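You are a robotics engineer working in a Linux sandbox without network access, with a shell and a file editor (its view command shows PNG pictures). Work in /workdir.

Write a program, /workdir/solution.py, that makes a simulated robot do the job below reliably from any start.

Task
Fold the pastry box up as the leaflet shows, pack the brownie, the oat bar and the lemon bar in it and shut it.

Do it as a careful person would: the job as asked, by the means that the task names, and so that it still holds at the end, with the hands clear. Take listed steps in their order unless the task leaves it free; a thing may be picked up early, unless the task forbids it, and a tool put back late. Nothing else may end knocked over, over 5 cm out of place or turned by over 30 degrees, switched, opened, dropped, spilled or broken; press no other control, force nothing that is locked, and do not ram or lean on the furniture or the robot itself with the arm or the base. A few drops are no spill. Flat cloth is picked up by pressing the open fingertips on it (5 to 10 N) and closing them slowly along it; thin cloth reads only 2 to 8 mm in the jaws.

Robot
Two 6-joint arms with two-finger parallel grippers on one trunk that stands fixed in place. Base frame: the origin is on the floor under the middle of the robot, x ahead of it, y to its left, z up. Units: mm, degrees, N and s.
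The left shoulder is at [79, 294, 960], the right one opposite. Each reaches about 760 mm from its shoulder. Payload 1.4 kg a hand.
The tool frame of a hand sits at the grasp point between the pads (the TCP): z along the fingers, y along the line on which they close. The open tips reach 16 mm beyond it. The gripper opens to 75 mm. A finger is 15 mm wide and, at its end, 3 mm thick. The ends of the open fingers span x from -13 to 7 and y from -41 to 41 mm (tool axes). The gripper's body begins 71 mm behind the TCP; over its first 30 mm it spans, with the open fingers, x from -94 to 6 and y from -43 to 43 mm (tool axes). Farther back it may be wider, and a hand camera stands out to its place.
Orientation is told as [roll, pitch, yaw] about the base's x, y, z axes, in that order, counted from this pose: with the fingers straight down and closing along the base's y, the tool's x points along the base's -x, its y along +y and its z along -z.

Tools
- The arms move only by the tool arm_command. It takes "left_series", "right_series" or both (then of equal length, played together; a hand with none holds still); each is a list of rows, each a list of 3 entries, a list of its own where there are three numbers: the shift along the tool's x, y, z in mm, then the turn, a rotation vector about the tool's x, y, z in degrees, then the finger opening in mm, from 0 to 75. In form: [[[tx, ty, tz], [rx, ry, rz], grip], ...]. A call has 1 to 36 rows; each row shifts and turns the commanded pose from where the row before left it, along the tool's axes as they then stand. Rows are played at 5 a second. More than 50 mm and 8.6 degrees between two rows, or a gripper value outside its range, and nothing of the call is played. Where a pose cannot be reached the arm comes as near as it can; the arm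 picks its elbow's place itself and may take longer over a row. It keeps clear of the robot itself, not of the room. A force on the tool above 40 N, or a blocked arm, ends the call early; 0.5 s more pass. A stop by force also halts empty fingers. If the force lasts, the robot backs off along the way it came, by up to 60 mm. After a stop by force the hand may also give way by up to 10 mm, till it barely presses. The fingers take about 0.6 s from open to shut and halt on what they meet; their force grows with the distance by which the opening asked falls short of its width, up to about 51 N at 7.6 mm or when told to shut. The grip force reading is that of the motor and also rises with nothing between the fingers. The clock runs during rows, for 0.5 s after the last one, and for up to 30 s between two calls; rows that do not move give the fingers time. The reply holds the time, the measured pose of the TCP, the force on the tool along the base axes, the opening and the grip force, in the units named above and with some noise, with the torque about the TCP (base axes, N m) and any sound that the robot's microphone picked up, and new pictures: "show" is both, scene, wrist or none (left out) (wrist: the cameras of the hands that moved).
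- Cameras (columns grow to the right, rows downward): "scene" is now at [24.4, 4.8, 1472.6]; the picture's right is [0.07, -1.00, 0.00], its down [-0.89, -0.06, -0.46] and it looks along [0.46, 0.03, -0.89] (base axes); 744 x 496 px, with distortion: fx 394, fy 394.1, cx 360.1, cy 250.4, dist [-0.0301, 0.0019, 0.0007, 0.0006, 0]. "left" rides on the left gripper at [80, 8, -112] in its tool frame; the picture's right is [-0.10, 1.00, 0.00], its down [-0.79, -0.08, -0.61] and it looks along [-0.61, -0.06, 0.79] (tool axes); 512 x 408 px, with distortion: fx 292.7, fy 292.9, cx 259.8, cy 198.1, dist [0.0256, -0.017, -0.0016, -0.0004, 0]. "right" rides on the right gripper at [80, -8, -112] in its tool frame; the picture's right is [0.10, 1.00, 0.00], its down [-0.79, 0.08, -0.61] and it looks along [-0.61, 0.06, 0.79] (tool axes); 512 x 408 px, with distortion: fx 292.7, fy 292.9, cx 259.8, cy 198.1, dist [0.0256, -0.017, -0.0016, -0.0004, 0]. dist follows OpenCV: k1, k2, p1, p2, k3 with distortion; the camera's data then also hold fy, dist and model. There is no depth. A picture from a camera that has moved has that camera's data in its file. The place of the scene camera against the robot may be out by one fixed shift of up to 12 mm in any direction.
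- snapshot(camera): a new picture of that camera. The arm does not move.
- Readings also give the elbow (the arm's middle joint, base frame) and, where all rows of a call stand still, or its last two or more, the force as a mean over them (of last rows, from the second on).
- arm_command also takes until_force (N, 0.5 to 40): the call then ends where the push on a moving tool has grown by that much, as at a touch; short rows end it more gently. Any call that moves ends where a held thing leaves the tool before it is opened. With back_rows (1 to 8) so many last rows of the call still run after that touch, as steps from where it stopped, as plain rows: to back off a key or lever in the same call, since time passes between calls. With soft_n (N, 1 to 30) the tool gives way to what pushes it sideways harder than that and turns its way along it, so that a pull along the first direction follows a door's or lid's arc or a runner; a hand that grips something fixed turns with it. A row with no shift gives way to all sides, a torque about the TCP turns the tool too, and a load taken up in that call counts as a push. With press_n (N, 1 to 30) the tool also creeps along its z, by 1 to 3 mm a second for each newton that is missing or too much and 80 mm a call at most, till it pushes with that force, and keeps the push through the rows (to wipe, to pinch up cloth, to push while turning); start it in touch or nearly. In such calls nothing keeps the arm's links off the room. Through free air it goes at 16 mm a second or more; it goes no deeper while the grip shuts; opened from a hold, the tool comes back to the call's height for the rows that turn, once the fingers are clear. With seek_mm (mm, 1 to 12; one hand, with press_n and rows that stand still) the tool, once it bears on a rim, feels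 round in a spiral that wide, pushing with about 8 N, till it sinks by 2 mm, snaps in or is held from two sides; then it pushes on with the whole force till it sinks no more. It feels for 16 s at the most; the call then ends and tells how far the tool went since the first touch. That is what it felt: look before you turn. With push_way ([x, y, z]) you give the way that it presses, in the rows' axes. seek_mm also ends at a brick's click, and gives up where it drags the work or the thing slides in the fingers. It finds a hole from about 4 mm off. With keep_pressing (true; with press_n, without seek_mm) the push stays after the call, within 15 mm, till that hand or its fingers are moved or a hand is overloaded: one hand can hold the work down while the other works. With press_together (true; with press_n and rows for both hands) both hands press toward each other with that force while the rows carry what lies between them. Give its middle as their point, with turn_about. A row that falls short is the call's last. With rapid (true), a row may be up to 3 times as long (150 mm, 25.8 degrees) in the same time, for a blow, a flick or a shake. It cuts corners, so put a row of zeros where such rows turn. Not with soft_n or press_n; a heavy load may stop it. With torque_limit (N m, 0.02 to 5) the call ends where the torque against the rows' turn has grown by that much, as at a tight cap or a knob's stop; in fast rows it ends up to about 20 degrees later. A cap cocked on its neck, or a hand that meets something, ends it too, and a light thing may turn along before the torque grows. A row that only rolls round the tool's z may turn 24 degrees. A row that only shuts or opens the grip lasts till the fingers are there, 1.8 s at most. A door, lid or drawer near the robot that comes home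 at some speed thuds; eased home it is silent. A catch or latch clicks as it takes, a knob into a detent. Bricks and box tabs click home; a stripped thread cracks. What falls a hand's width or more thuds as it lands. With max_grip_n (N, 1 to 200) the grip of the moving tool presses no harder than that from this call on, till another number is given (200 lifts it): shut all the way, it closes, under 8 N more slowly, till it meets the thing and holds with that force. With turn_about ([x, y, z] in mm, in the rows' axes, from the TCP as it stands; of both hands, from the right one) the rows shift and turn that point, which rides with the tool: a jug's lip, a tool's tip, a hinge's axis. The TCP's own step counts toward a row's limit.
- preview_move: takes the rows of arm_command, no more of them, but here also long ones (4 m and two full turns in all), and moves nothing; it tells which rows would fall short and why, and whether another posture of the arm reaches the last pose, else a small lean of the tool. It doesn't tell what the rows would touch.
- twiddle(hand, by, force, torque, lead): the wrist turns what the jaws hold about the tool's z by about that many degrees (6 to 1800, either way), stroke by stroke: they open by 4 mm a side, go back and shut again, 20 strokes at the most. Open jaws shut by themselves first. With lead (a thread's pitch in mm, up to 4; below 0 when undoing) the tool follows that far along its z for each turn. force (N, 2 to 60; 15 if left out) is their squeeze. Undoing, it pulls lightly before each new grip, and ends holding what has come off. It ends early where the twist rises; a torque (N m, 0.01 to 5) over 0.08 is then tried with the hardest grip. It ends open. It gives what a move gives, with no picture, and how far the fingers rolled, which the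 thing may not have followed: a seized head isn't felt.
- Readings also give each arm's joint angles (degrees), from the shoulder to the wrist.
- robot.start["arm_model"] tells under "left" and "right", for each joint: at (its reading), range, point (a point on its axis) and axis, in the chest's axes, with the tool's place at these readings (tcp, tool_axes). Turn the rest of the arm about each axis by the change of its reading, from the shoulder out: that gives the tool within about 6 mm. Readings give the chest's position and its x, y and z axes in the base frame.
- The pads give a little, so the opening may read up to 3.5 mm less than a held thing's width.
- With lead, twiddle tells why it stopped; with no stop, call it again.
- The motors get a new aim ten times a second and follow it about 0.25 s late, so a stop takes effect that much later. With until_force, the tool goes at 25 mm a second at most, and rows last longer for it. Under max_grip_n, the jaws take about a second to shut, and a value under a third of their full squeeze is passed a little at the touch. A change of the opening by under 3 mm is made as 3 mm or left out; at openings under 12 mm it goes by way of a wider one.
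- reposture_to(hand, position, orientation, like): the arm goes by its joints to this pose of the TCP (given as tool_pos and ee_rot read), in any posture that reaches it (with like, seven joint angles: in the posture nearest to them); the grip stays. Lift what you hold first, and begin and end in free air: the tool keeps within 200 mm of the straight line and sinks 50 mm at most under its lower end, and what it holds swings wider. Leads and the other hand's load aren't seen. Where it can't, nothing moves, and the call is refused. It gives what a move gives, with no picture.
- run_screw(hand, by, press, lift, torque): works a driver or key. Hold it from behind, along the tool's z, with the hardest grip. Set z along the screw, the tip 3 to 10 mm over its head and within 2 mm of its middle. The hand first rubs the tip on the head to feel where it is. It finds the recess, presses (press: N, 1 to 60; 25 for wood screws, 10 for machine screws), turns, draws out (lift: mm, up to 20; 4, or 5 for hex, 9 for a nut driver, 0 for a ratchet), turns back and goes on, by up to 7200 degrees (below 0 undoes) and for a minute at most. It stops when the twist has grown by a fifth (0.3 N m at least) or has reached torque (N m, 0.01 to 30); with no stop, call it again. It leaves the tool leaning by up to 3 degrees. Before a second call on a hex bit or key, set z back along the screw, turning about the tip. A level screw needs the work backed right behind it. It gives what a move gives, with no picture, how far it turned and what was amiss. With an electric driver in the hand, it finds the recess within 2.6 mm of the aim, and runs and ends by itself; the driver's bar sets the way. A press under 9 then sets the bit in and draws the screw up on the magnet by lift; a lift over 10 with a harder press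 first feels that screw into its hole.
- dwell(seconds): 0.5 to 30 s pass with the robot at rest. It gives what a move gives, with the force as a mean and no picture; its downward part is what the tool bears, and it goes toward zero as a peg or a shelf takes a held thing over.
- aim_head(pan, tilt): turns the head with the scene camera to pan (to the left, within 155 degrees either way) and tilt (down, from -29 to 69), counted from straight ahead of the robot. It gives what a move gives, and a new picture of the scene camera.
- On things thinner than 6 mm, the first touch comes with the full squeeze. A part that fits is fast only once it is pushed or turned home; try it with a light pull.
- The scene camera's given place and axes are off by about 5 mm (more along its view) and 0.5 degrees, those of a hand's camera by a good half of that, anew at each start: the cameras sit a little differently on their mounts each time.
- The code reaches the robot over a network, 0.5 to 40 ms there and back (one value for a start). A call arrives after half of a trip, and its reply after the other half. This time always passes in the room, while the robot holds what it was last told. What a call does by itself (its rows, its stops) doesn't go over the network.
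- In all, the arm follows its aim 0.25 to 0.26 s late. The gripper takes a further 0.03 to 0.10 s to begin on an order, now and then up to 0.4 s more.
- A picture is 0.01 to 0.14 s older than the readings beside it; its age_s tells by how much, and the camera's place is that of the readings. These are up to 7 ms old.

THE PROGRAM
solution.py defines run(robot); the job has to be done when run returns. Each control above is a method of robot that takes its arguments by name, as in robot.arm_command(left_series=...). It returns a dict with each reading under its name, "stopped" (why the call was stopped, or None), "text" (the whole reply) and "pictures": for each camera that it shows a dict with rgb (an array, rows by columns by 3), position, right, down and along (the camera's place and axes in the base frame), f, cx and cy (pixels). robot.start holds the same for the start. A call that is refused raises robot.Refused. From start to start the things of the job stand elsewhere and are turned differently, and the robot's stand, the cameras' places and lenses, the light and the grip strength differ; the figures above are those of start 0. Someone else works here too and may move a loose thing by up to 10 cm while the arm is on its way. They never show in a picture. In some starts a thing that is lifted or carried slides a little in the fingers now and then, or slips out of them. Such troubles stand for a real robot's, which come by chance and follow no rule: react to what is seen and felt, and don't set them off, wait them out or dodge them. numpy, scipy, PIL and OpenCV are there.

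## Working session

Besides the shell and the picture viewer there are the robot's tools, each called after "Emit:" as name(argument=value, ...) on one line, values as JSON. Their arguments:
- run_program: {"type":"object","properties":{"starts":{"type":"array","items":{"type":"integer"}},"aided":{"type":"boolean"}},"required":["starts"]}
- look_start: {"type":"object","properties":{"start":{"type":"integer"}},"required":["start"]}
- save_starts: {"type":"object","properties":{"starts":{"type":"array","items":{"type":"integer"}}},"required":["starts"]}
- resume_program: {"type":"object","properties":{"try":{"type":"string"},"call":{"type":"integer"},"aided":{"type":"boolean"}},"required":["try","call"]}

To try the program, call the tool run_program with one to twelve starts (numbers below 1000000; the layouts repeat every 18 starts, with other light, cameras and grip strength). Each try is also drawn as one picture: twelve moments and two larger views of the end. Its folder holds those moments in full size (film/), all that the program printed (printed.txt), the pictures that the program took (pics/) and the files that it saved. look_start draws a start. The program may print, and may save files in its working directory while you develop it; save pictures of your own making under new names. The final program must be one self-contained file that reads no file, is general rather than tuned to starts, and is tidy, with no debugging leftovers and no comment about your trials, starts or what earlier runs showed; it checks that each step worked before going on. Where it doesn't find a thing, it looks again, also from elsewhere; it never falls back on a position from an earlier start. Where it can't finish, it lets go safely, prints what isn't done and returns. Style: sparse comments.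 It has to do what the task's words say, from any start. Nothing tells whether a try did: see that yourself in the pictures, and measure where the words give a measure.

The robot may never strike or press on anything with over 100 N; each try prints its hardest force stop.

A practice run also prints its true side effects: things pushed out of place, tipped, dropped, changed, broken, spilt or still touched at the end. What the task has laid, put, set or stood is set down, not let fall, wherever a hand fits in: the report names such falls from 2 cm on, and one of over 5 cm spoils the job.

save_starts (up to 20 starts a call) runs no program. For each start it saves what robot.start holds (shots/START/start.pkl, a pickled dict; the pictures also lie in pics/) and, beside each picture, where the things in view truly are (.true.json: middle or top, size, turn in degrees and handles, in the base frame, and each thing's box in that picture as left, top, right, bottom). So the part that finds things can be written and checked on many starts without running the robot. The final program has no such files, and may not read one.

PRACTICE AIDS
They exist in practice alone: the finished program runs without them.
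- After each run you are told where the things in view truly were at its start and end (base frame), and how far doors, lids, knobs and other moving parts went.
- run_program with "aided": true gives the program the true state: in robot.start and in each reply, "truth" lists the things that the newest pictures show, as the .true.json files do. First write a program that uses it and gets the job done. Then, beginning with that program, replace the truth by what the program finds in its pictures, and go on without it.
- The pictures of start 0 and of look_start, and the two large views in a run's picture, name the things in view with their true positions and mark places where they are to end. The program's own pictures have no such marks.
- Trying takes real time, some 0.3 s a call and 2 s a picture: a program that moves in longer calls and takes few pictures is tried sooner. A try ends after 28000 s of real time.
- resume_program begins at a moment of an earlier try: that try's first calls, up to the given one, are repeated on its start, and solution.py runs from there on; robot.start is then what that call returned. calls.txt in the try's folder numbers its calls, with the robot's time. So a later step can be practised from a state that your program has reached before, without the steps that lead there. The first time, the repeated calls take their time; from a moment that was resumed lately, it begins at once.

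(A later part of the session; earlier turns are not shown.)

```bash
cd /workdir; cat src/a_geom.py src/c_rig.py
```

```text
"""Folds the pastry box, packs the three cakes and shuts the lid."""
import math

import cv2
import numpy as np
from scipy.optimize import least_squares
from scipy.spatial.transform import Rotation

X, Y, Z = np.eye(3)
TABLE = 740.0
CARD = 3.0
SIDE = {'left': 1, 'right': -1}
OTHER = {'left': 'right', 'right': 'left'}


class Failed(Exception):
    pass


def vec(*v):
    return np.array(v, float)


def unit(v):
    return np.asarray(v, float) / np.linalg.norm(v)


def rot(axis, deg):
    x, y, z = unit(axis)
    k = np.array([[0, -z, y], [z, 0, -x], [-y, x, 0]])
    t = math.radians(deg)
    return np.eye(3) + math.sin(t) * k + (1 - math.cos(t)) * k @ k


def from_rotvec(deg):
    size = np.linalg.norm(deg)
    return rot(deg, size) if size > 1e-12 else np.eye(3)


def rotvec(R):
    return Rotation.from_matrix(R).as_rotvec(degrees=True)


def sind(a):
    return math.sin(math.radians(a))


def cosd(a):
    return math.cos(math.radians(a))


def wrap(a, period=360):
    return (a + period / 2) % period - period / 2


def frame(p=(0, 0, 0), R=np.eye(3)):
    T = np.eye(4)
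    T[:3, :3], T[:3, 3] = R, p
    return T


def inv(T):
    return frame(-T[:3, :3].T @ T[:3, 3], T[:3, :3].T)


def apply(T, P):
    return np.asarray(P, float) @ T[:3, :3].T + T[:3, 3]


def blend(A, B, t):
    turn = from_rotvec(t * rotvec(A[:3, :3].T @ B[:3, :3]))
    return frame(A[:3, 3] + t * (B[:3, 3] - A[:3, 3]), A[:3, :3] @ turn)


def shifted(T, d):
    return frame(T[:3, 3] + d, T[:3, :3])


# ---------------------------------------------------------------- the arms

DOWN = np.diag([-1.0, 1, -1])
JOINT_LO = vec(-148, -88, 20, -88, 2, -118)
JOINT_HI = vec(173, 118, 175, 88, 178, 118)
UPPER, FORE, FORE_BEND = 264.0, math.hypot(245, 60), math.degrees(math.atan2(60, 245))
TIP = vec(1.5, 0, 16)


def attitude(yaw, pitch=0, roll=0):
    """Fingers down and the camera behind, heading yaw; pitch swings the tips ahead, roll to the left."""
    return rot(Z, yaw) @ rot(Y, -pitch) @ rot(X, roll) @ DOWN


def tip_at(p, R, point=TIP):
    return frame(np.asarray(p, float) - R @ point, R)


def skeleton(side, q):
    """The tool's pose and the places of shoulder, elbow and both wrist joints."""
    s = SIDE[side]
    out = vec(cosd(q[0]), -s * sind(q[0]), 0)
    across = vec(-out[1], out[0], 0)
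    shoulder = vec(60, 300 * s, 960) + 20 * out
    elbow = shoulder + UPPER * (out * sind(q[1]) + Z * cosd(q[1]))
    a = q[1] + q[2] - FORE_BEND
    wrist = elbow + FORE * (out * sind(a) + Z * cosd(a))
    a = q[1] + q[2] + q[3]
    link = out * sind(a) + Z * cosd(a)
    x0 = out * cosd(a) - Z * sind(a)
    z = link * sind(q[4]) - s * across * cosd(q[4])
    y0 = link * s * cosd(q[4]) + across * sind(q[4])
    x = x0 * cosd(q[5]) - s * y0 * sind(q[5])
    y = s * x0 * sind(q[5]) + y0 * cosd(q[5])
    knuckle = wrist + 74 * link
    return frame(knuckle + 44 * x + 166.3 * z, np.array([x, y, z]).T), (shoulder, elbow, wrist, knuckle)


def joints_for(side, T):
    s = SIDE[side]
    x, z = T[:3, 0], T[:3, 2]
    w = T[:3, 3] - 44 * x - 166.3 * z - vec(60, 300 * s, 960)
    az = math.atan2(w[1], w[0])
    out = vec(math.cos(az), math.sin(az), 0)
    across = vec(-out[1], out[0], 0)
    pitch = wrap(math.degrees(math.atan2(-z[2], z @ out)) - 90) + 90
    swing = math.degrees(math.asin(max(-1, min(1, z @ across))))
    r, h = math.hypot(w[0], w[1]) - 20 - 74 * cosd(pitch), w[2] + 74 * sind(pitch)
    c = (r * r + h * h - UPPER ** 2 - FORE ** 2) / (2 * UPPER * FORE)
    if abs(c) > 1:
        return None
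    bend = math.acos(c)
    q1 = math.degrees(math.atan2(r, h) - math.atan2(FORE * math.sin(bend), UPPER + FORE * c))
    q2 = math.degrees(bend) + FORE_BEND
    x0 = -out * sind(pitch) - Z * cosd(pitch)
    y0 = across * cosd(swing) - (out * cosd(pitch) - Z * sind(pitch)) * sind(swing)
    roll = math.degrees(math.atan2(x @ y0, x @ x0))
    return vec(-s * math.degrees(az), q1, q2, pitch + 90 - q1 - q2, 90 + s * swing, -s * roll)


def slack(side, T):
    """Degrees that the tightest joint has left at this pose."""
    q = joints_for(side, T)
    return -99.0 if q is None else float(min((q - JOINT_LO).min(), (JOINT_HI - q).min()))


def gravity_levers(side, q):
    """The weight's torque on each joint, in N m."""
    T, (shoulder, elbow, wrist, knuckle) = skeleton(side, q)
    s = SIDE[side]
    across = vec(s * sind(q[0]), cosd(q[0]), 0)
    link = (knuckle - wrist) / 74
    masses = [(12, (shoulder + elbow) / 2), (10, (elbow + wrist) / 2), (5, knuckle), (9, apply(T, (-40, 0, -105)))]
    pivots = [(shoulder, across), (elbow, across), (wrist, across), (knuckle, s * np.cross(link, across))]
    torque = np.zeros(6)
    for i, (p, axis) in enumerate(pivots):
        moment = sum(m * (c - p) for m, c in masses[i:])
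        torque[i + 1] = (moment[0] * axis[1] - moment[1] * axis[0]) / 1000
    return torque


# Spheres (x, y, z, radius) in the tool frame; a finger's y counts from its pad.
FINGER = np.array([(1.5, 2, 11, 6), (-4, 3, 0, 11), (-3, 5, -18, 11), (-22, 5, -16, 11), (-5, 9, -38, 14),
                   (-32, 9, -38, 14), (-48, 9, -46, 14), (-7, 12, -60, 16), (-40, 12, -62, 16), (-76, 12, -65, 16)], float)
PALM = np.array([(x, y, -84, 22) for x in (-11, -42, -73) for y in (-23, 23)]
                + [(-43, 0, z, 31) for z in (-110, -140, -170)] + [(-80, 0, -108, 18)]
                + [(10, 0, -125, 9), (35, 0, -125, 9), (60, 0, -125, 9), (88, 0, -122, 18)], float)


def hand_spheres(T, opening):
    fingers = FINGER + (0, opening / 2, 0, 0)
    local = np.vstack([fingers, fingers * (1, -1, 1, 1), PALM])
    return np.c_[apply(T, local[:, :3]), local[:, 3]]


def arm_spheres(side, T, opening):
    """Spheres that cover the hand and its arm, or None where the arm does not reach."""
    q = joints_for(side, T)
    if q is None:
        return None
    _, (shoulder, elbow, wrist, knuckle) = skeleton(side, q)
    across = vec(SIDE[side] * sind(q[0]), cosd(q[0]), 0)
    links = [(*(knuckle - 46 * np.cross(across, knuckle - wrist) / 74), 42), (*(wrist + knuckle) / 2, 38), (*wrist, 45)]
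    links += [(*(wrist + t * (elbow - wrist)), 44) for t in (0.2, 0.4, 0.6)]
    links += [(*(wrist + t * (elbow - wrist)), 60) for t in (0.8, 1)]
    links += [(*(shoulder + t * (elbow - shoulder)), 45) for t in (0.5, 0.75)]
    return np.vstack([hand_spheres(T, opening), links])


def gap(a, b):
    return float((np.linalg.norm(a[:, None, :3] - b[:, :3], axis=2) - a[:, None, 3] - b[:, 3]).min())


# ---------------------------------------------------------------- cameras

class View:
    """A picture with its lens; T is the camera's pose."""

    def __init__(self, picture, T=None):
        self.rgb = np.asarray(picture['rgb'])
        axes = np.array([picture['right'], picture['down'], picture['along']], float).T
        self.told = frame(picture['position'], Rotation.from_matrix(axes).as_matrix())
        self.T = self.told if T is None else T
        self.K = np.array([[picture['f'], 0, picture['cx']],
                           [0, picture.get('fy', picture['f']), picture['cy']], [0, 0, 1]], float)
        self.D = np.array(picture.get('dist', np.zeros(5)), float)

    def pixels(self, P, T=None):
        T = self.T if T is None else T
        Q = (np.asarray(P, float) - T[:3, 3]) @ T[:3, :3]
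        depth = np.maximum(Q[..., 2], 1e-3)
        x, y = np.clip(Q[..., 0] / depth, -1.6, 1.6), np.clip(Q[..., 1] / depth, -1.6, 1.6)
        r = x * x + y * y
        k1, k2, p1, p2, k3 = self.D
        f = 1 + r * (k1 + r * (k2 + r * k3))
        u = x * f + 2 * p1 * x * y + p2 * (r + 2 * x * x)
        v = y * f + p1 * (r + 2 * y * y) + 2 * p2 * x * y
        return np.stack([self.K[0, 0] * u + self.K[0, 2], self.K[1, 1] * v + self.K[1, 2]], -1)

    def inside(self, uv, border=5):
        h, w = self.rgb.shape[:2]
        return (uv[..., 0] > border) & (uv[..., 0] < w - 1 - border) & \
               (uv[..., 1] > border) & (uv[..., 1] < h - 1 - border)

    def rays(self, uv):
        n = cv2.undistortPoints(np.asarray(uv, float).reshape(-1, 1, 2), self.K, self.D).reshape(-1, 2)
        return np.c_[n, np.ones(len(n))] @ self.T[:3, :3].T

    def at_height(self, uv, z):
        r = self.rays(uv)
        return self.T[:3, 3] + r * ((z - self.T[2, 3]) / r[:, 2])[:, None]


def sample(image, uv, border=cv2.BORDER_REPLICATE):
    uv = np.asarray(uv, np.float32)
    if uv.ndim == 2:
        return sample(image, uv[:, None], border)[:, 0]
    return cv2.remap(image, uv[..., 0], uv[..., 1], cv2.INTER_LINEAR, borderMode=border)
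# ---------------------------------------------------------------- moving the robot

def read_pose(reading, side):
    turn = Rotation.from_euler('xyz', reading[side + '_ee_rot'], degrees=True).as_matrix()
    return frame(reading[side + '_tool_pos'], turn @ DOWN)


def read_joints(reading, side):
    q = joints_for(side, read_pose(reading, side))
    return np.delete(np.array(reading[side + '_joint angles'], float), 2) if q is None else q


class Hand:
    """Keeps the commanded pose and translates between true and read poses."""
    # Unknowns: joint offsets, joint give under weight, the arm's base, the camera's mount.
    USUAL = np.array([0] * 6 + [0.03, 0.12, 0.32, 0.05] + [0, 0, 0, 0.15, -0.5] + [0] * 6, float)
    SPREAD = np.array([1, 1, 1, 2.5, 2.5, 2.5] + [0.05, 0.12, 0.12, 0.15] + [14, 12, 5, 0.4, 0.5]
                      + [3, 3, 5, 0.3, 0.3, 0.3])

    def __init__(self, side, reading):
        self.side = side
        self.lens = inv(read_pose(reading, side)) @ View(reading['pictures'][side]).told
        self.command = read_pose(reading, side)
        self.grip = float(np.clip(reading[side + '_opening'], 0, 75))
        self.adopt(np.zeros(len(self.SPREAD)))

    def adopt(self, x):
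        self.errors = x
        x = x + self.USUAL
        root = frame((60, 300 * SIDE[self.side], 960))
        self.offset, self.flex = x[:6], np.r_[0, x[6:10], 0]
        self.base = root @ nudge(np.r_[x[10:15], 0]) @ inv(root)
        self.mount = self.lens @ nudge(x[15:])

    def bend(self, q):
        return self.offset + self.flex * gravity_levers(self.side, q)

    def true(self, q):
        return self.base @ skeleton(self.side, q + self.bend(q))[0]

    def as_read(self, T):
        q = joints_for(self.side, inv(self.base) @ T)
        if q is None:
            raise Failed(f'the {self.side} hand cannot reach {np.round(T[:3, 3])}')
        return skeleton(self.side, q - self.bend(q - self.bend(q)))[0]

    def camera(self, q):
        return self.true(q) @ self.mount


class Rig:
    def __init__(self, robot):
        self.robot = robot
        self.reading = robot.start
        self.hands = {side: Hand(side, robot.start) for side in SIDE}
        self.aim = {side: self.pose(side) for side in SIDE}
        self.head_error = np.zeros(6)

    def pose(self, side):
        return self.hands[side].true(read_joints(self.reading, side))

    def tip(self, side):
        return apply(self.pose(side), TIP)

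    def play(self, paths, grips=None, **options):
        """Plays lists of true poses, one a row; a grip is a number or one number a row."""
        count = max(len(p) for p in paths.values())
        rows = {}
        for side, path in paths.items():
            hand = self.hands[side]
            grip = (grips or {}).get(side, hand.grip)
            grip = list(grip) if np.ndim(grip) else [grip]
            rows[side] = [(T, hand.as_read(T), float(np.clip(grip[min(i, len(grip) - 1)], 0, 75)))
                          for i, T in enumerate(path + path[-1:] * (count - len(path)))]
        pending = []
        last = {side: self.hands[side].command for side in paths}
        for i in range(count):
            parts = max(steps_between(last[s], rows[s][i][1], 49, 8.5) for s in paths)
            pending += [{s: (rows[s][i][0], blend(last[s], rows[s][i][1], (k + 1) / parts), rows[s][i][2])
                         for s in paths} for k in range(parts)]
            last = {s: rows[s][i][1] for s in paths}
        while pending:
            batch, pending = pending[:36], pending[36:]
            series = {side + '_series': [] for side in paths}
            for row in batch:
                for side, (T, command, grip) in row.items():
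                    hand = self.hands[side]
                    step = inv(hand.command) @ command
                    series[side + '_series'].append([step[:3, 3].tolist(), rotvec(step[:3, :3]).tolist(), grip])
                    hand.command, hand.grip, self.aim[side] = command, grip, T
            self.reading = self.robot.arm_command(**series, **options)
            if self.reading['stopped']:
                for side in paths:
                    self.hands[side].command = read_pose(self.reading, side)
                    self.aim[side] = self.pose(side)
                return False
        return True

    def line(self, side, *poses, step=40, turn=8):
        path, start = [], self.aim[side]
        for T in poses:
            n = steps_between(start, T, step, turn)
            path += [blend(start, T, (k + 1) / n) for k in range(n)]
            start = T
        return path

    def move(self, side, *poses, grip=None, step=40, turn=8, **options):
        grips = None if grip is None else {side: grip}
        return self.play({side: self.line(side, *poses, step=step, turn=turn)}, grips, **options)

    def swing(self, side, T, floor):
        """A path by the joints, with the fingertips kept above floor."""
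        a, b = joints_for(side, self.aim[side]), joints_for(side, T)
        if a is None or b is None:
            return self.line(side, T)
        n = max(steps_between(self.aim[side], T, 40, 7), int(abs(b - a).max() / 7) + 1)
        path = [skeleton(side, a + (b - a) * (k + 1) / n)[0] for k in range(n)]
        return [shifted(P, Z * max(0, floor - apply(P, TIP)[2])) for P in path[:-1]] + [T]

    def set_grip(self, side, opening, **options):
        return self.play({side: [self.aim[side]] * 2}, {side: opening}, **options)

    def look(self, camera):
        view = View(self.robot.snapshot(camera=camera)['pictures'][camera])
        if camera == 'scene':
            view.T = view.told @ nudge(self.head_error)
        else:
            view.q = read_joints(self.reading, camera)
            view.T = self.hands[camera].camera(view.q)
        return view


def steps_between(A, B, step, turn):
    angle = np.linalg.norm(rotvec(A[:3, :3].T @ B[:3, :3]))
    return max(1, math.ceil(max(np.linalg.norm(B[:3, 3] - A[:3, 3]) / step, angle / turn) - 1e-9))


def park_pose(side):
    return tip_at((250, 380 * SIDE[side], 930), attitude(15 * SIDE[side]))


# ---------------------------------------------------------------- calibration on the blank

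def pose_spread(view, T, match):
    """Whitening matrix for the error of a camera pose that was fitted to these marks."""
    e = mark_errors(view, T, match)
    J = np.array([(mark_errors(view, T @ nudge(d), match) - e) / 1e-3 for d in np.eye(6) * 1e-3]).T
    J = J[abs(e) < 0.7]
    cover = np.linalg.inv(J.T @ J / 0.8 ** 2 + 1e-4 * np.eye(6))
    if hasattr(view, 'q'):
        cover += np.diag([0.45 ** 2] * 3 + [0.12 ** 2] * 3)
    return np.linalg.inv(np.linalg.cholesky(cover))


def calibrate(hand, shots, tips):
    """Fits the arm's errors to camera poses (joints, pose, whitening) and fingertips (view, point, pixel)."""
    def errors(x):
        hand.adopt(x)
        out = []
        for q, T, whiten in shots:
            d = inv(T) @ hand.camera(q)
            out += list(whiten @ np.r_[d[:3, 3], rotvec(d[:3, :3])])
        for view, point, pixel in tips:
            out += list((view.pixels(point, hand.mount) - pixel) / 0.8)
        return np.r_[out, x / hand.SPREAD]

    fit = least_squares(errors, hand.errors, loss='soft_l1', f_scale=3, x_scale=hand.SPREAD, max_nfev=8)
    hand.adopt(fit.x)
    return fit.fun


def calibrate_head(rig, view):
    """Fits the scene camera's error and the blank's place to one picture of the blank."""
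    box, count = locate_blank(view, find_blank(view)[1])
    T, match, count = locate_camera(view, inv(box) @ view.T, (4, 3))
    if count < 120:
        return None
    whiten = pose_spread(view, T, match)

    def errors(x):
        d = inv(box @ frame((x[0], x[1], 0), rot(Z, x[2])) @ T) @ view.told @ nudge(x[3:])
        return np.r_[whiten @ np.r_[d[:3, 3], rotvec(d[:3, :3])], x[3:] / (7, 7, 9, 0.5, 0.5, 0.5)]

    x = least_squares(errors, np.zeros(9)).x
    rig.head_error = x[3:]
    return box @ frame((x[0], x[1], 0), rot(Z, x[2]))


def calibration_poses(side, box, count):
    """Reachable poses from which the hand's camera sees much of the blank, as different as may be."""
    found = []
    for x in (-90, -30, 30, 90):
        for y in range(-200, 330, 50):
            p = apply(box, (x, y, 75))
            heading = math.degrees(math.atan2(p[1] - 300 * SIDE[side], p[0] - 60))
            for turn, pitch, roll in ((0, 0, 0), (55, 0, 0), (-55, 0, 0), (0, 35, 0), (30, 10, 28), (-30, 10, -28)):
                T = tip_at(p, attitude(heading + turn, pitch, roll))
                camera = apply(T, (80, 0, -112))
                ray = T[:3, :3] @ vec(-0.35, 0, 0.94)
                centre = apply(inv(box), camera + ray * (TABLE - camera[2]) / ray[2])
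                if slack(side, T) > 10 and abs(centre[0]) < 70 and -150 < centre[1] < 230 and clear_of_trunk(T):
                    found.append((T, joints_for(side, T)))
    if not found:
        return []
    q = np.array([f[1] for f in found]) * (2, 2, 1, 1, 1, 0.5)
    chosen = [int(np.linalg.norm(q - q.mean(0), axis=1).argmin())]
    while len(chosen) < min(count, len(found)):
        chosen.append(int(np.min([np.linalg.norm(q - q[i], axis=1) for i in chosen], 0).argmax()))
    return [found[i][0] for i in sorted(chosen, key=lambda i: q[i][5])]


def clear_of_trunk(T):
    corners = apply(T, [(95, 0, -112), (0, 45, -70), (0, -45, -70), (-94, 45, -70), (-94, -45, -70), (0, 0, 0)])
    return corners[:, 0].min() > 175


def survey(rig):
    """Finds the blank and calibrates both arms and all cameras on it."""
    rig.play({side: rig.swing(side, park_pose(side), 900) for side in SIDE}, dict.fromkeys(SIDE, 0))
    box = calibrate_head(rig, rig.look('scene'))
    for side, hand in rig.hands.items():
        shots, tips = [], []
        for i, pose in enumerate(calibration_poses(side, box, 9)):
            rig.play({side: rig.swing(side, pose, TABLE + 70) + [pose]}, {side: 75 * (i % 2)})
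            view = rig.look(side)
            T, match, count = locate_camera(view, inv(box) @ view.T)
            if count < 60:
                continue
            shots.append((view.q, box @ T, pose_spread(view, T, match)))
            view.T = T
            tips += see_tips(hand, view, rig.reading[side + '_opening'])
            hand.fit = calibrate(hand, shots, tips)
        hand.shots, hand.tips = shots, tips
        rig.play({side: rig.swing(side, park_pose(side), TABLE + 70)}, {side: 0})
    return box


def see_tips(hand, view, opening):
    """Fingertips that stand out against the card, in a view placed in the box frame."""
    points = [vec(6, 0, 16)] if opening < 4 else [vec(6, s * (opening / 2 + 0.9), 16) for s in (1, -1)]
    seen = []
    for point in points:
        guess = view.pixels(point, hand.lens)
        x, y, _ = view.at_height(guess, CARD)[0]
        pixel = finger_tip(view, guess)
        if pixel is not None and cv2.pointPolygonTest(OUTLINE.astype(np.float32), (x, y), True) > 18:
            seen.append((view, point, pixel))
    return seen
```

```bash
cd /workdir; cat src/b_blank.py dev.py phys.py solution.py
```

```text
# ---------------------------------------------------------------- the flat blank
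# Box frame: origin on the table under the base's middle, +y toward the lid.

# Marks on one half of the blank: x0, y0, x1, y1, kind (0 cut edge, 1 slit or slot, 2 crease).
MARKS = [
    (0, -212, 32, -212, 0), (38, -215, 66, -215, 0), (72, -212, 85.7, -212, 0), (85.7, -212, 88.5, -160, 0),
    (95, -153.4, 135, -153.4, 0), (135.6, -151.3, 144.7, -133, 0), (144.6, -131, 144.6, -95, 0),
    (146.6, -93, 146.6, 93, 0), (144.6, 95, 144.6, 131, 0), (145.2, 131, 135.3, 151.2, 0),
    (135, 151.7, 100, 151.7, 0), (98.6, 160.3, 110.8, 170, 0), (110.9, 170.4, 122.9, 187.3, 0),
    (123.2, 187.5, 134.2, 209, 0), (134.2, 210, 134.2, 309, 0), (131.5, 311, 88.5, 327.7, 0),
    (82.6, 335.5, 71.5, 380.1, 0), (71, 381.6, 0, 381.6, 0), (93.6, -97, 93.6, -149, 1), (93.2, 97, 93.2, 147, 1),
    (36, -90, 70, -90, 1), (0, -96.8, 88, -96.8, 2), (0, 96.7, 88, 96.7, 2), (91.3, -85, 91.3, 85, 2),
    (0, 151.9, 84, 151.9, 2), (0, 334, 80, 334, 2), (86.8, 165, 86.8, 325, 2), (98, 93.4, 143, 93.4, 2),
    (98, -93.5, 143, -93.5, 2)]
HALF_OUTLINE = [(86, -212), (88.5, -153), (135, -153), (146, -131), (146, 131), (135, 152), (87, 152), (111, 170),
                (134, 209), (134, 310), (84, 330), (71, 381.6)]
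OUTLINE = np.array(HALF_OUTLINE + [(-x, y) for x, y in HALF_OUTLINE[::-1]], float)


def mark_points():
    rows = []
    for x0, y0, x1, y1, kind in MARKS:
        a, b = vec(x0, y0), vec(x1, y1)
        e = unit(b - a)
        for t in np.arange(2.5, np.linalg.norm(b - a) - 2.4, 4):
            x, y = a + e * t
            rows += [(s * x, y, CARD, s * e[1], -e[0], 0, kind) for s in (1, -1)]
    rows = np.array(rows)
    return rows[:, :3], rows[:, 3:6], rows[:, 6].astype(int)


MARK_AT, MARK_OUT, MARK_KIND = mark_points()


def warmth(rgb, blur=0.8):
    f = cv2.GaussianBlur(rgb.astype(np.float32), (0, 0), blur)
    return np.ascontiguousarray(f[..., 0] - f[..., 2]), np.ascontiguousarray(f[..., 0])


def find_blank(view):
    """Coarse pose of the flat blank: its outline laid over the card's colour, seen from above."""
    cell = 5.0
    gx, gy = np.meshgrid(np.arange(-300, 1100, cell), np.arange(-900, 1000, cell))
    top = sample(view.rgb.astype(np.float32), view.pixels(np.stack([gx, gy, np.full_like(gx, TABLE)], -1)),
                 cv2.BORDER_CONSTANT)
    top = cv2.GaussianBlur(top, (0, 0), 0.8) + 1
    tint, light = np.log(top[..., 0] / top[..., 2]), top[..., 0]
    near = (gx > 150) & (gx < 650) & (abs(gy) < 450) & (light > 50)
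    grey, brown = np.percentile(tint[near], [25, 90])
    card = np.clip((tint - grey) / (brown - grey), 0, 1)
    card[light < 0.5 * np.median(light[near & (card > 0.8)])] = 0.3
    card = card.astype(np.float32) - 0.3
    best = None
    for yaw in range(0, 360, 3):
        shape = np.zeros((181, 181), np.uint8)
        corners = OUTLINE @ rot(Z, yaw)[:2, :2].T / cell + 90
        cv2.fillPoly(shape, [np.round(corners).astype(np.int32)], 1)
        ring = cv2.dilate(shape, np.ones((11, 11), np.uint8)) - shape
        pattern = shape / shape.sum() - 1.0 * ring / ring.sum()
        score = cv2.matchTemplate(card, pattern.astype(np.float32), cv2.TM_CCORR)
        _, peak, _, (i, j) = cv2.minMaxLoc(score)
        if best is None or peak > best[0]:
            best = peak, frame((gx[j + 90, i + 90], gy[j + 90, i + 90], TABLE), rot(Z, yaw))
    return best


def match_marks(view, T, reach, use=None):
    """Where the blank's marks show within reach pixels of where a camera at T (box frame) expects them."""
    if not hasattr(view, 'warm'):
        view.warm, view.red = warmth(view.rgb)
        view.soft = cv2.GaussianBlur(view.red, (0, 0), 1.0)
    pick = np.ones(len(MARK_AT), bool) if use is None else use
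    P, out, kind = MARK_AT[pick].copy(), MARK_OUT[pick], MARK_KIND[pick]
    P[(((T[:3, 3] - P) * out).sum(1) > 0) & (kind == 0), 2] = 0
    uv = view.pixels(P, T)
    ok = view.inside(uv, 6)
    P, out, kind, uv = P[ok], out[ok], kind[ok], uv[ok]
    if len(P) < 10:
        return P[:0], uv[:0], uv[:0], kind[:0]
    along = view.pixels(P + np.cross(Z, out), T) - uv
    n = np.c_[along[:, 1], -along[:, 0]] / np.linalg.norm(along, axis=1)[:, None]
    scale = ((view.pixels(P + out, T) - uv) * n).sum(1)
    n *= np.sign(scale)[:, None]
    t = np.arange(-reach, reach + 0.01, 0.5)

    def at(image, d):
        return sample(image, uv[:, None] + (t + np.reshape(d, (-1, 1)))[..., None] * n[:, None])

    level = np.percentile(sample(view.warm, view.pixels(P - 8 * out, T)), 70) + 1e-3
    edge = (at(view.warm, -1) - at(view.warm, 1)) / level * (at(view.red, 3) > 0.42 * at(view.red, -3))
    w = np.maximum(2.5, 4 * abs(scale))
    middle = (at(view.soft, 0) + at(view.soft, w / 4) + at(view.soft, -w / 4)) / 3
    beside = np.minimum(at(view.soft, -w), at(view.soft, w))
    line = (0.5 * (at(view.soft, -w) + at(view.soft, w)) - middle) / (beside + 1)
    line *= np.minimum(at(view.warm, -w), at(view.warm, w)) > 0.5 * level
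    gain = np.where(kind[:, None] == 0, edge, line)
    k, i = gain.argmax(1), np.arange(len(P))
    ok = (gain[i, k] > np.choose(kind, [0.2, 0.06, 0.025])) & (k > 0) & (k < len(t) - 1)
    k = np.clip(k, 1, len(t) - 2)
    a, b, c = gain[i, k - 1], gain[i, k], gain[i, k + 1]
    found = uv + n * (t[k] + 0.25 * (a - c) / np.minimum(a - 2 * b + c, -1e-6))[:, None]
    return P[ok], found[ok], n[ok], kind[ok]


def mark_errors(view, T, match):
    P, found, n, kind = match
    return ((view.pixels(P, T) - found) * n).sum(1) * np.where(kind == 2, 0.5, 1)


def solve(errors, spread, soft, start=None, rounds=4):
    """Robust Gauss-Newton fit; spread is how far each unknown is expected to lie from zero."""
    spread = np.asarray(spread, float)
    x = np.zeros(len(spread)) if start is None else np.array(start, float)
    for _ in range(rounds):
        e = errors(x)
        J = np.array([(errors(x + d) - e) / 1e-3 for d in np.eye(len(x)) * 1e-3]).T
        w = 1 / (1 + (e / soft) ** 2) ** 2 / (4 * soft) ** 2
        x = x - np.linalg.solve(J.T @ (J * w[:, None]) + np.diag(spread ** -2), J.T @ (w * e) + x / spread ** 2)
    return x


def nudge(x):
    return frame(x[:3], from_rotvec(x[3:6]))


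def locate_camera(view, T, reaches=(28, 28, 14, 7, 3), use=None):
    """The camera's pose in the box frame, fitted to the marks from the guess T."""
    x, match = np.zeros(6), None
    for reach in reaches:
        match = match_marks(view, T @ nudge(x), reach, use)
        if len(match[0]) < 15:
            return T, match, 0
        x = solve(lambda y: mark_errors(view, T @ nudge(y), match), [12] * 3 + [4] * 3, reach / 4, x)
    T = T @ nudge(x)
    return T, match, int((abs(mark_errors(view, T, match)) < 0.7).sum())


def locate_blank(view, box, reaches=(12, 8, 4, 3), use=None):
    """The box's pose on the table, fitted to the marks from the guess box."""
    def placed(x):
        return box @ frame((x[0], x[1], 0), rot(Z, x[2]))

    x, match = np.zeros(3), None
    for reach in reaches:
        match = match_marks(view, inv(placed(x)) @ view.T, reach, use)
        if len(match[0]) < 15:
            return box, 0
        x = solve(lambda y: mark_errors(view, inv(placed(y)) @ view.T, match), [30, 30, 10], reach / 4, x)
    return placed(x), int((abs(mark_errors(view, inv(placed(x)) @ view.T, match)) < 0.8).sum())


def finger_tip(view, guess):
    """The pixel of a dark fingertip that points up in the picture, in front of the card."""
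    u, v = np.round(guess).astype(int)
    patch = cv2.GaussianBlur(view.rgb[v - 22:v + 30, u - 26:u + 27, 0].astype(np.float32), (0, 0), 0.6)
    bright, dark = np.median(patch[:20]), np.percentile(patch[-10:], 8)
    if dark > 0.65 * bright:
        return None
    cover = np.clip((bright - patch) / (bright - dark), 0, 1)
    solid = cv2.morphologyEx((cover > 0.5).astype(np.uint8), cv2.MORPH_OPEN, np.ones((3, 3), np.uint8))
    _, labels = cv2.connectedComponents(solid)
    low = labels[-1][labels[-1] > 0]
    if not len(low):
        return None
    finger = labels == np.bincount(low).argmax()
    top = np.flatnonzero(finger.any(1))[0]
    cover *= cv2.dilate(finger.astype(np.uint8), np.ones((5, 5), np.uint8))
    width = cover.sum(1)
    if not 4 < top < 38 or width[top + 3] > 12:
        return None
    row = np.interp(2.5, np.maximum.accumulate(width[top - 3:top + 4]), np.arange(top - 3, top + 4))
    rows = slice(top, top + 3)
    column = (cover[rows] * np.arange(53)).sum() / cover[rows].sum()
    return vec(u - 26 + column, v - 22 + row)
import sys,pickle,os,time
sys.path.insert(0,'/workdir')
from core import *
np.set_printoptions(precision=1,suppress=True,linewidth=170)
class Counted:
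    def __init__(s,robot,n=0): s.r=robot; s.n=n; s.start=robot.start; s.Refused=robot.Refused; s.truth={}
    def __getattr__(s,k):
        f=getattr(s.r,k)
        def g(**a):
            s.n+=1; r=f(**a)
            for t in r.get('truth') or []: s.truth[t['name'].replace('pastry box ','')]=t
            if r.get('truth'): s.fresh=[t['name'].replace('pastry box ','') for t in r['truth']]
            for l in r['text'].split('\n'):
                if l.split(':')[0] not in r and 'joints allow' not in l and l.strip(): print('  [%d] TEXT'%s.n,l[:300])
            for k2 in r:
                if 'sound' in k2 or (k2=='stopped' and r[k2]): print('  [%d]'%s.n,k2,r[k2])
            return r
        return g
def save(name,rig,*rest):
    r=rig.robot; rig.robot=None; rd=rig.reading; rig.reading={k:v for k,v in rd.items() if k!='pictures'}
    pickle.dump((r.n,rig,rest),open(f'/workdir/ck/{name}.pkl','wb')); rig.robot=r; rig.reading=rd; print('CHECKPOINT',name,'call',r.n)
def load(name,robot):
    n,rig,rest=pickle.load(open(f'/workdir/ck/{name}.pkl','rb')); rig.robot=Counted(robot,n); return (rig,)+tuple(rest)
SHORT={'left side':'Ls','right side':'Rs','left front ear':'LFe','right front ear':'RFe','left back ear':'LBe','right back ear':'RBe','front wall':'FW','wall top':'WT','inner wall':'IW','back wall':'BW','lid':'lid','left lid wing':'Lw','right lid wing':'Rw','lid flap':'flap'}
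def truth(rig,tag='',cam='scene'):
    v=rig.look(cam); r=rig.robot; b=r.truth.get('pastry box')
    print(f'[{r.n}] {tag}:','(%d %d %d y%d t%d)'%(*b['centre'],b['yaw'],b['tilt']) if 'pastry box' in r.fresh else '',' '.join(f"{SHORT[k]}={r.truth[k]['now']:.0f}" for k in SHORT if k in r.fresh and abs(r.truth[k]['now'])>0.5))
    return v
def status(rig,side,box,tag=''):
    print('   ',tag,side,'tip',apply(inv(box),rig.tip(side)),'aim',apply(inv(box),apply(rig.aim[side],TIP)),'F',box[:3,:3].T@rig.reading[side+'_ft_force'],'open',rig.reading[side+'_opening'])
toe=vec(7,0,16)
def fly(rig,side,T,g=None,up=40):
    rig.play({side:rig.swing(side,shifted(T,up*Z),775+up)},{side:g} if g is not None else None); rig.play({side:[shifted(T,z*Z) for z in [u for u in range(up-15,25,-15)]+[25,15,10,7,4,2,0]]})
def away(rig,side,up=70):
    rig.move(side,shifted(rig.aim[side],up*Z),step=20); rig.play({side:rig.swing(side,park_pose(side),830)})
def heading(side,p): return math.degrees(math.atan2(p[1]-300*SIDE[side],p[0]-60))
def about(p,axis,deg): return frame(p)@frame(R=rot(axis,deg))@frame(-np.asarray(p,float))
def both(rig,tag,side,box):
    T=inv(box)@rig.pose(side); o=rig.reading[side+'_opening']
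    print('   ',tag,'tips',apply(T,(1.5,o/2,16)),apply(T,(1.5,-o/2,16)),'aimz',round(apply(inv(box)@rig.aim[side],TIP)[2]-apply(T,TIP)[2],1),'F',box[:3,:3].T@rig.reading[side+'_ft_force'],'open',o,'gf',rig.reading[side+'_gripper_force'])
def refind(rig,box,side,p,yaw=None,pitch=0,use=None):
    p=apply(box,p); T=tip_at(p,attitude(heading(side,p) if yaw is None else yaw,pitch))
    rig.play({side:rig.swing(side,T,p[2])+[T]}); b,c=locate_blank(rig.look(side),box,(20,10,5,3),use)
    d=inv(box)@b; print('   refind',d[:2,3],round(math.degrees(math.atan2(d[1,0],d[0,0])),1),c); return b
def ang(rig,side,name):
    rig.look(side); return rig.robot.truth[name]['now']
def pinch_lift(rig,box,side,h,u,reach,yaw,angles,G=13,P=8,name=None,rate=2,pitch=0,pt=TIP,back=0):
    a=np.cross(u,Z)
    def pose(inner,outer,press=0):
        d=outer-inner; R=rot(a,math.degrees(math.atan2(d[2],d@u)))@attitude(yaw,pitch)
        return box@tip_at((inner+outer)/2-press*Z,R,pt)
    def edge(th): return h+rot(a,th)@(u*reach-Z*1.2)
    i0=h-u*(72-reach)+Z*1.5; o0=edge(0)+u*3
    fly(rig,side,pose(i0,o0,-2),75)
    rig.play({side:[pose(i0,o0,p) for p in list(range(0,P,2))+[P,P,P]]})
    i1=i0+3*u
    rig.play({side:[pose(i1,edge(0),P)]*6},{side:40},max_grip_n=max(G,16)); rig.play({side:[pose(i1,edge(0),P)]*2},{side:40},max_grip_n=G); both(rig,'G%d P%d'%(G,P),side,box)
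    last=0; out=[]
    for th in angles:
        rig.play({side:[pose(i1,edge(t),P) for t in np.linspace(last,th,1+math.ceil(abs(th-last)/rate))[1:]]})
        out.append('%g:%.1f(%.0f)'%(th,ang(rig,side,name),rig.reading[side+'_gripper_force'])); last=th
        if rig.reading[side+'_gripper_force']<1: break
    if back and rig.reading[side+'_gripper_force']>=1:
        rig.play({side:[pose(i1,edge(t),P) for t in np.arange(last,back,-1.0)]})
    rig.set_grip(side,75); rig.move(side,rig.aim[side]@frame((0,0,-30)),step=10); rig.move(side,shifted(rig.aim[side],40*Z),step=20)
    print(' '.join(out),'end',ang(rig,side,name))
def hold(rig,box,side,p,pitch=25,press=6,dyaw=0):
    p=apply(box,vec(p[0],p[1],3)); T=tip_at(p,attitude(heading(side,p)+dyaw,pitch),toe)
    fly(rig,side,shifted(T,2*Z),0); rig.play({side:[shifted(T,-d*Z) for d in list(np.arange(0,press,2))+[press]*2]})
    print('   hold',side,rig.reading[side+'_ft_force'],apply(inv(box)@rig.pose(side),toe))
_play=Rig.play
def checked_play(self,paths,grips=None,**o):
    n=max(len(p) for p in paths.values()); worst=999
    for i in list(range(0,n,2))+[n-1]:
        S=[arm_spheres(s,paths[s][min(i,len(paths[s])-1)] if s in paths else self.aim[s],self.hands[s].grip) for s in SIDE]
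        if S[0] is not None and S[1] is not None: worst=min(worst,gap(*S))
    if worst<10: print('   GAP',round(worst))
    if worst<-3: raise Failed('arms collide')
    return _play(self,paths,grips,**o)
Rig.play=checked_play
def best_hold(box,side,others,near,need=30):
    best=None
    for x in range(-75,76,15):
        for y in range(-80,81,20):
            p=apply(box,(x,y,3))
            for pitch in (15,30,45,60):
                for dy,roll in ((0,0),(0,20),(0,-20)):
                    T=tip_at(p,attitude(heading(side,p)+dy,pitch,roll),toe)
                    if slack(side,T)<6: continue
                    g=min(gap(arm_spheres(side,T,0),S) for S in others)
                    c=np.hypot(x-near[0],y-near[1])+5*max(0,need-g)+0.2*abs(roll)+0.1*pitch
                    if best is None or c<best[0]: best=c,T,(x,y,pitch,roll,round(g))
    print('   best hold',best[2]); return best[1]
def press(rig,box,side,T,depth):
    fly(rig,side,shifted(T,2*Z),0); rig.play({side:[shifted(T,-d*Z) for d in list(np.arange(0,depth,2))+[depth]*2]})
    print('   hold',side,rig.reading[side+'_ft_force'],apply(inv(box)@rig.pose(side),toe))
def quiet(rig):
    rig.robot.aim_head(pan=150,tilt=-25)
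class Crease:
    def __init__(s,name,h,u,reach): s.name,s.h,s.u,s.reach=name,vec(*h,1.5),vec(*u,0),reach; s.a=np.cross(s.u,Z)
def pinch(rig,box,side,c,top,yaw,pitch=0,G=14,P=12,rate=2,at=1.5,every=10,twist=0,A0=0):
    pt=toe
    w=c.reach*cosd(A0)-at; phi=-math.degrees(2.5/w)
    def pose(th,press):
        R=rot(c.a,th); S=rot(c.a,th+phi); p=np.interp(th,(3,13),(pitch,pitch+twist))
        return box@tip_at(c.h+R@(at*c.u+1.5*Z)+S@c.u*w/2-press*Z,S@attitude(yaw,p),pt)
    fly(rig,side,pose(0,-2),w+9)
    rig.play({side:[pose(0,p) for p in list(range(0,P,2))+[P,P]]})
    rig.play({side:[pose(0,P)]*7},{side:w-15},max_grip_n=G); last=0
    print('  pinch',c.name,G,P,at,pitch,'Fz',rig.reading[side+'_ft_force'][2],end=': ')
    for th in list(range(0,top,every))+[top]:
        if th: rig.play({side:[pose(f,P) for f in np.arange(last+0.5,th+0.1,0.5) if f%rate==0 or (twist and 3<f<13)]})
        last=th; o=rig.reading[side+'_opening']; T=inv(box)@rig.pose(side); pi=min((apply(T,pt+k*Y*o/2)-c.h)@c.u for k in (1,-1))
        print('%d %.1f o%.1f in%.1f g%.0f'%(th,ang(rig,side,c.name),o,pi,rig.reading[side+'_gripper_force']),end=' | ')
        if rig.reading[side+'_gripper_force']<2: break
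    else: rig.play({side:[pose(f,P) for f in np.arange(top,max(top-30,13 if twist else 4),-3)]})
    rig.set_grip(side,w+14); rig.move(side,rig.aim[side]@frame((0,0,-50)),step=15); rig.move(side,shifted(rig.aim[side],30*Z),step=20)
    A=ang(rig,side,c.name); print('set',A); return A
def squeeze(rig,box,side,c,A0,tops,yaw,pitch=0,low=6):
    pt=toe if pitch>0 else TIP
    def pose(w,phi):
        R=rot(c.a,phi); return box@tip_at(c.h+R@(c.u*(w/2-1.5)+low*Z),R@attitude(yaw,pitch),pt)
    w=min(75,max(c.reach*cosd(A0),0)+20)
    fly(rig,side,shifted(pose(w-10,0),0*Z),w,up=70)
    for top,secs in tops:
        ws=np.linspace(w-10,3,10); rig.play({side:[pose(x,0) for x in ws]+[pose(3,0)]*3},{side:list(ws)+[0]},max_grip_n=200)
        print('  squeeze',c.name,ang(rig,side,c.name),'o',rig.reading[side+'_opening'],end=' ')
        rig.play({side:[pose(3,f) for f in np.linspace(0,top-90,1+int(abs(top-90)/4))]+[pose(3,top-90)]*2}); secs and rig.robot.dwell(seconds=secs); print('top',top,secs,ang(rig,side,c.name),end=' ')
        rig.play({side:[pose(3,f) for f in np.linspace(top-90,0,1+int(abs(top-90)/6))]})
        rig.play({side:[pose(x,0) for x in np.linspace(3,w-10,5)]+[pose(w-10,0)]},{side:list(np.linspace(3,w,5))})
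        A=ang(rig,side,c.name); print('set',A)
    rig.move(side,shifted(rig.aim[side],70*Z),step=20)
    return A

def flat_marks(*up):
    use=np.ones(len(MARK_AT),bool)
    for s in up: use&=~((MARK_AT[:,0]*s>90)&(abs(MARK_AT[:,1])<156))
    return use
def preview(rig,side,poses):
    last=rig.hands[side].command; rows=[]
    for T in poses:
        C=rig.hands[side].as_read(T); d=inv(last)@C; rows.append([d[:3,3].tolist(),rotvec(d[:3,:3]).tolist(),rig.hands[side].grip]); last=C
    return rig.robot.r.preview_move(**{side+'_series':rows})
from dev import *
OFF=None
LOCAL={'left side':(-91.3,0),'right side':(91.3,0),'front wall':(0,-96.7),'back wall':(0,96.7)}
def tbox(rig,tag='',cam='scene'):
    truth(rig,tag,cam); r=rig.robot
    P=[(LOCAL[k],r.truth[k]['pivot'][:2]) for k in LOCAL if k in r.fresh]
    if 'pastry box' in r.fresh: P.append(((0,0),r.truth['pastry box']['centre'][:2]))
    yaws=[]
    for k,off in (('left side',90),('right side',-90),('front wall',180),('back wall',0)):
        if k in r.fresh: a=r.truth[k]['axis']; yaws.append(wrap(math.degrees(math.atan2(a[1],a[0]))-off))
    yaw=np.mean(yaws); R=rot(Z,yaw)[:2,:2]
    c=np.mean([np.array(w)-R@l for l,w in P],0)
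    B=frame((*c,TABLE),rot(Z,yaw))
    return B if not hasattr(rig,'off') else rig.off@B
def now(rig,name): return rig.robot.truth[name]['now']
class Hinge:
    def __init__(s,name,h,u,reach,yaw):
        s.name,s.h,s.u,s.reach,s.R=name,vec(*h,1.5),vec(*u,0),reach,attitude(yaw); s.a=np.cross(s.u,Z)
    def at(s,angle,r,n=0): return s.h+rot(s.a,angle)@(r*s.u+n*Z)
    def jaws(s,inner,lean,w,press=0):
        S=rot(s.a,lean); return tip_at(inner+S@s.u*w/2-press*Z,S@s.R)
def go(rig,box,side,poses,grip=None,**o): return rig.play({side:[box@T for T in poses]},None if grip is None else {side:grip},**o)
def pinch(rig,box,side,c,A0,top,G=14,P=12,at=1.5,hold=5):
    w=c.reach*cosd(A0)-at; phi=-math.degrees(2.5/w)
    pose=lambda th,p: c.jaws(c.at(th,at,1.5),th+phi,w,p)
    fly(rig,side,box@pose(0,-2),w+9)
    go(rig,box,side,[pose(0,p) for p in list(range(0,P,2))+[P,P]])
    go(rig,box,side,[pose(0,P)]*7,w-15,max_grip_n=G); o=rig.reading[side+'_opening']
    go(rig,box,side,[pose(f,P) for f in np.r_[np.arange(1,min(top,18),1.0),np.arange(18,top+0.1,2.0)]]); rig.robot.dwell(seconds=hold)
    print('  pinch',c.name,'o',o,'top',ang(rig,side,c.name),'o',rig.reading[side+'_opening'],'g',rig.reading[side+'_gripper_force'],end=' ')
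    if rig.reading[side+'_gripper_force']>2: go(rig,box,side,[pose(f,P) for f in np.arange(top,top*0.45,-3)])
    rig.set_grip(side,w+14); rig.move(side,rig.aim[side]@frame((0,0,-50)),step=15); rig.move(side,shifted(rig.aim[side],30*Z),step=20)
    A=ang(rig,side,c.name); print('set',A); return A
def fold(rig,box,side,c,A0,top,hold=8,P=6,lean=50):
    w=c.reach*cosd(A0)+8; base=c.at(0,-1.5,1.5); rho=c.reach-20
    fly(rig,side,box@c.jaws(base,0,w,-2),w+4,up=70)
    ws=list(np.linspace(w,3,int(w/3.2)))
    go(rig,box,side,[c.jaws(base,0,w,p) for p in range(0,P,2)]+[c.jaws(base,0,x,P) for x in ws+[3,3]],[w+4]*(P//2)+ws,max_grip_n=30)
    print('  fold',c.name,ang(rig,side,c.name),'o',rig.reading[side+'_opening'],end=' ')
    go(rig,box,side,[c.jaws(c.at(90,r,3),0,6) for r in np.linspace(0,rho,7)],6)
    face=lambda th,p: c.jaws(c.at(th,rho,1.5),th-90,3,p)
    go(rig,box,side,[face(90,0)]*4,0,max_grip_n=200)
    go(rig,box,side,[face(th,min(4,(th-90)/4)) for th in np.linspace(90,min(top,90+lean),14)]); print('faces',ang(rig,side,c.name),end=' ')
    if top>90+lean:
        def push(th,p,w=12): return c.jaws(c.at(th,rho,-1.5)-rot(c.a,lean)@c.u*w,lean,w,p)
        go(rig,box,side,[push(th,6) for th in np.linspace(90+lean,top,8)],12)
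        p=6
        for k in range(2):
            err=(inv(box)@rig.pose(side))[2,3]-push(top,0)[2,3]; print('push',ang(rig,side,c.name),'err %.1f'%err,end=' ')
            p+=err; go(rig,box,side,[push(top,p)]*2)
        rig.robot.dwell(seconds=hold); print('held',ang(rig,side,c.name),end=' ')
        go(rig,box,side,[push(th,p*(th-90-lean)/(top-90-lean)+2) for th in np.linspace(top,90+lean,5)])
    else: rig.robot.dwell(seconds=hold)
    go(rig,box,side,[c.jaws(c.at(th,rho,6),th-90,12) for th in np.linspace(min(top,90+lean),90,8)],12)
    rig.set_grip(side,40); rig.move(side,shifted(rig.aim[side],60*Z),step=20)
    A=ang(rig,side,c.name); print('set',A); return A
def park(rig,side): rig.play({side:rig.swing(side,park_pose(side),870)})
import sys; sys.path.insert(0,'/workdir')
from phys import *
def run(robot):
    rig,box=load('cal_340_110',robot)
    side='left'
    b=refind(rig,box,side,(0,0,130)); rig.off=b@inv(tbox(rig)); print(rig.off[:3,3])
    for s,name in ((1,'right side'),(-1,'left side')):
        c=Hinge(name,(s*91.3,0),(s,0),55.3,-90); A=0
        for k in range(4):
            box=tbox(rig)
            A=pinch(rig,box,side,c,A,16 if A<2.5 else 56)
            if A>30: break
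        box=tbox(rig)
        fold(rig,box,side,c,A,154)
    box=tbox(rig); park(rig,side); truth(rig)
    save('sides',rig,box)
```

View /workdir/start0/pics/000_scene.png

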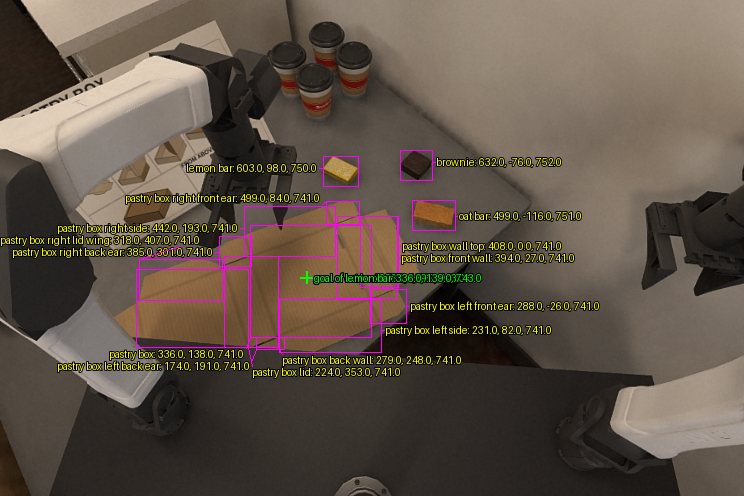

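```bash
cd /workdir; ls v runs runs/037_start17 runs/037_start17/film; cat runs/037_start17/printed.txt | cut -c1-260; cat mont.py
```

```text
runs:
002_start7
003_start7
004_start0
005_start15
006_start15
007_start15
008_start15
009_start15
010_start15
011_start15
012_start17
013_start17
013_start3
014_start17
015_start17
016_start17
017_start17
018_start17
019_start17
020_start17
021_start17
022_start17
023_start17
024_start17
025_start17
026_start17
027_start17
028_start17
029_start17
030_start17
031_start17
032_start17
033_start17
034_start17
035_start17
036_start17
037_start17

runs/037_start17:
calls.txt
film
film.png
pics
printed.txt
solution.py

runs/037_start17/film:
00_55s.png
01_63s.png
02_88s.png
03_108s.png
04_125s.png
05_149s.png
06_181s.png
07_218s.png
08_244s.png
09_284s.png
10_333s.png
11_352s.png

v:
a.png
b.png
m0.png
m1.png
m2.png
o0.png
o1.png
   refind [ 0.6 -0.1] 0.2 292
[43] : (335 117 741 y45 t0) 
[ 6.9 -6.7  0. ]
[44] : (335 117 741 y45 t0) 
  pinch right side o 56.3 top 15.3 o 56.0 g 10.7 set 3.1
[57] : (336 118 742 y45 t0) Rs=3
  pinch right side o 56.0 top 3.3 o 39.7 g 0.0 set 3.3
[70] : (334 119 742 y45 t0) Rs=3
  pinch right side o 54.1 top 5.2 o 39.0 g 0.2 set 5.2
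[83] : (320 112 741 y42 t0) Rs=5
  pinch right side o 56.0 top 65.2 o 48.6 g 11.3 set 28.0
[97] : (321 117 742 y41 t0) Rs=28
  [100] stopped stopped in row 21 (left hand): the held thing left the tool; the commanded pose is now the measured one
  fold right side 86.7 o 3.5 faces 131.1 push 128.0 err -4.5 push 127.4 err -2.2 held 126.8 set 73.4
[118] : (311 110 742 y41 t0) Ls=1 Rs=73 RBe=-1
  pinch left side o 50.9 top -0.0 o 40.3 g 0.0 set 0.0
[130] : (311 111 742 y41 t0) Rs=73 RBe=-1
  pinch left side o 48.3 top -0.0 o 39.7 g 0.0 set 0.0
[142] : (313 113 742 y41 t0) Rs=73 RBe=-1
  pinch left side o 44.8 top -0.0 o 39.0 g 0.0 set 0.0
[154] : (316 117 742 y41 t0) Rs=73 RBe=-1
  pinch left side o 42.6 top -0.0 o 37.4 g 0.0 set 0.0
[166] : (319 121 742 y41 t0) Rs=73 RBe=-1
  fold left side 0.0 o 2.9 faces 0.0 push 0.0 err 4.4 push 0.0 err 0.6 held 0.0 set 0.0
[187] : (319 121 742 y41 t0) Rs=73 RBe=-1
[189] : (319 121 742 y41 t0) Rs=73 RBe=-1
CHECKPOINT sides call 189
import sys,cv2,numpy as np
# usage: mont.py out cols scale files...   (hand pictures are turned upright with prefix r:)
out,cols,sc=sys.argv[1],int(sys.argv[2]),float(sys.argv[3]); ims=[]
for f in sys.argv[4:]:
    r=f.startswith('r:'); f=f[2:] if r else f
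    im=cv2.imread(f)
    if r: im=im[::-1,::-1].copy()
    im=cv2.resize(im,None,fx=sc,fy=sc,interpolation=cv2.INTER_CUBIC if sc>1 else cv2.INTER_AREA)
    cv2.putText(im,f.split('/')[-1][:-4],(4,14),0,0.45,(0,255,255),1); ims.append(im)
H=max(i.shape[0] for i in ims);W=max(i.shape[1] for i in ims);n=-(-len(ims)//cols)
M=np.zeros((H*n,W*cols,3),np.uint8)
for k,i in enumerate(ims): M[k//cols*H:k//cols*H+i.shape[0],k%cols*W:k%cols*W+i.shape[1]]=i
cv2.imwrite(out,M)
```

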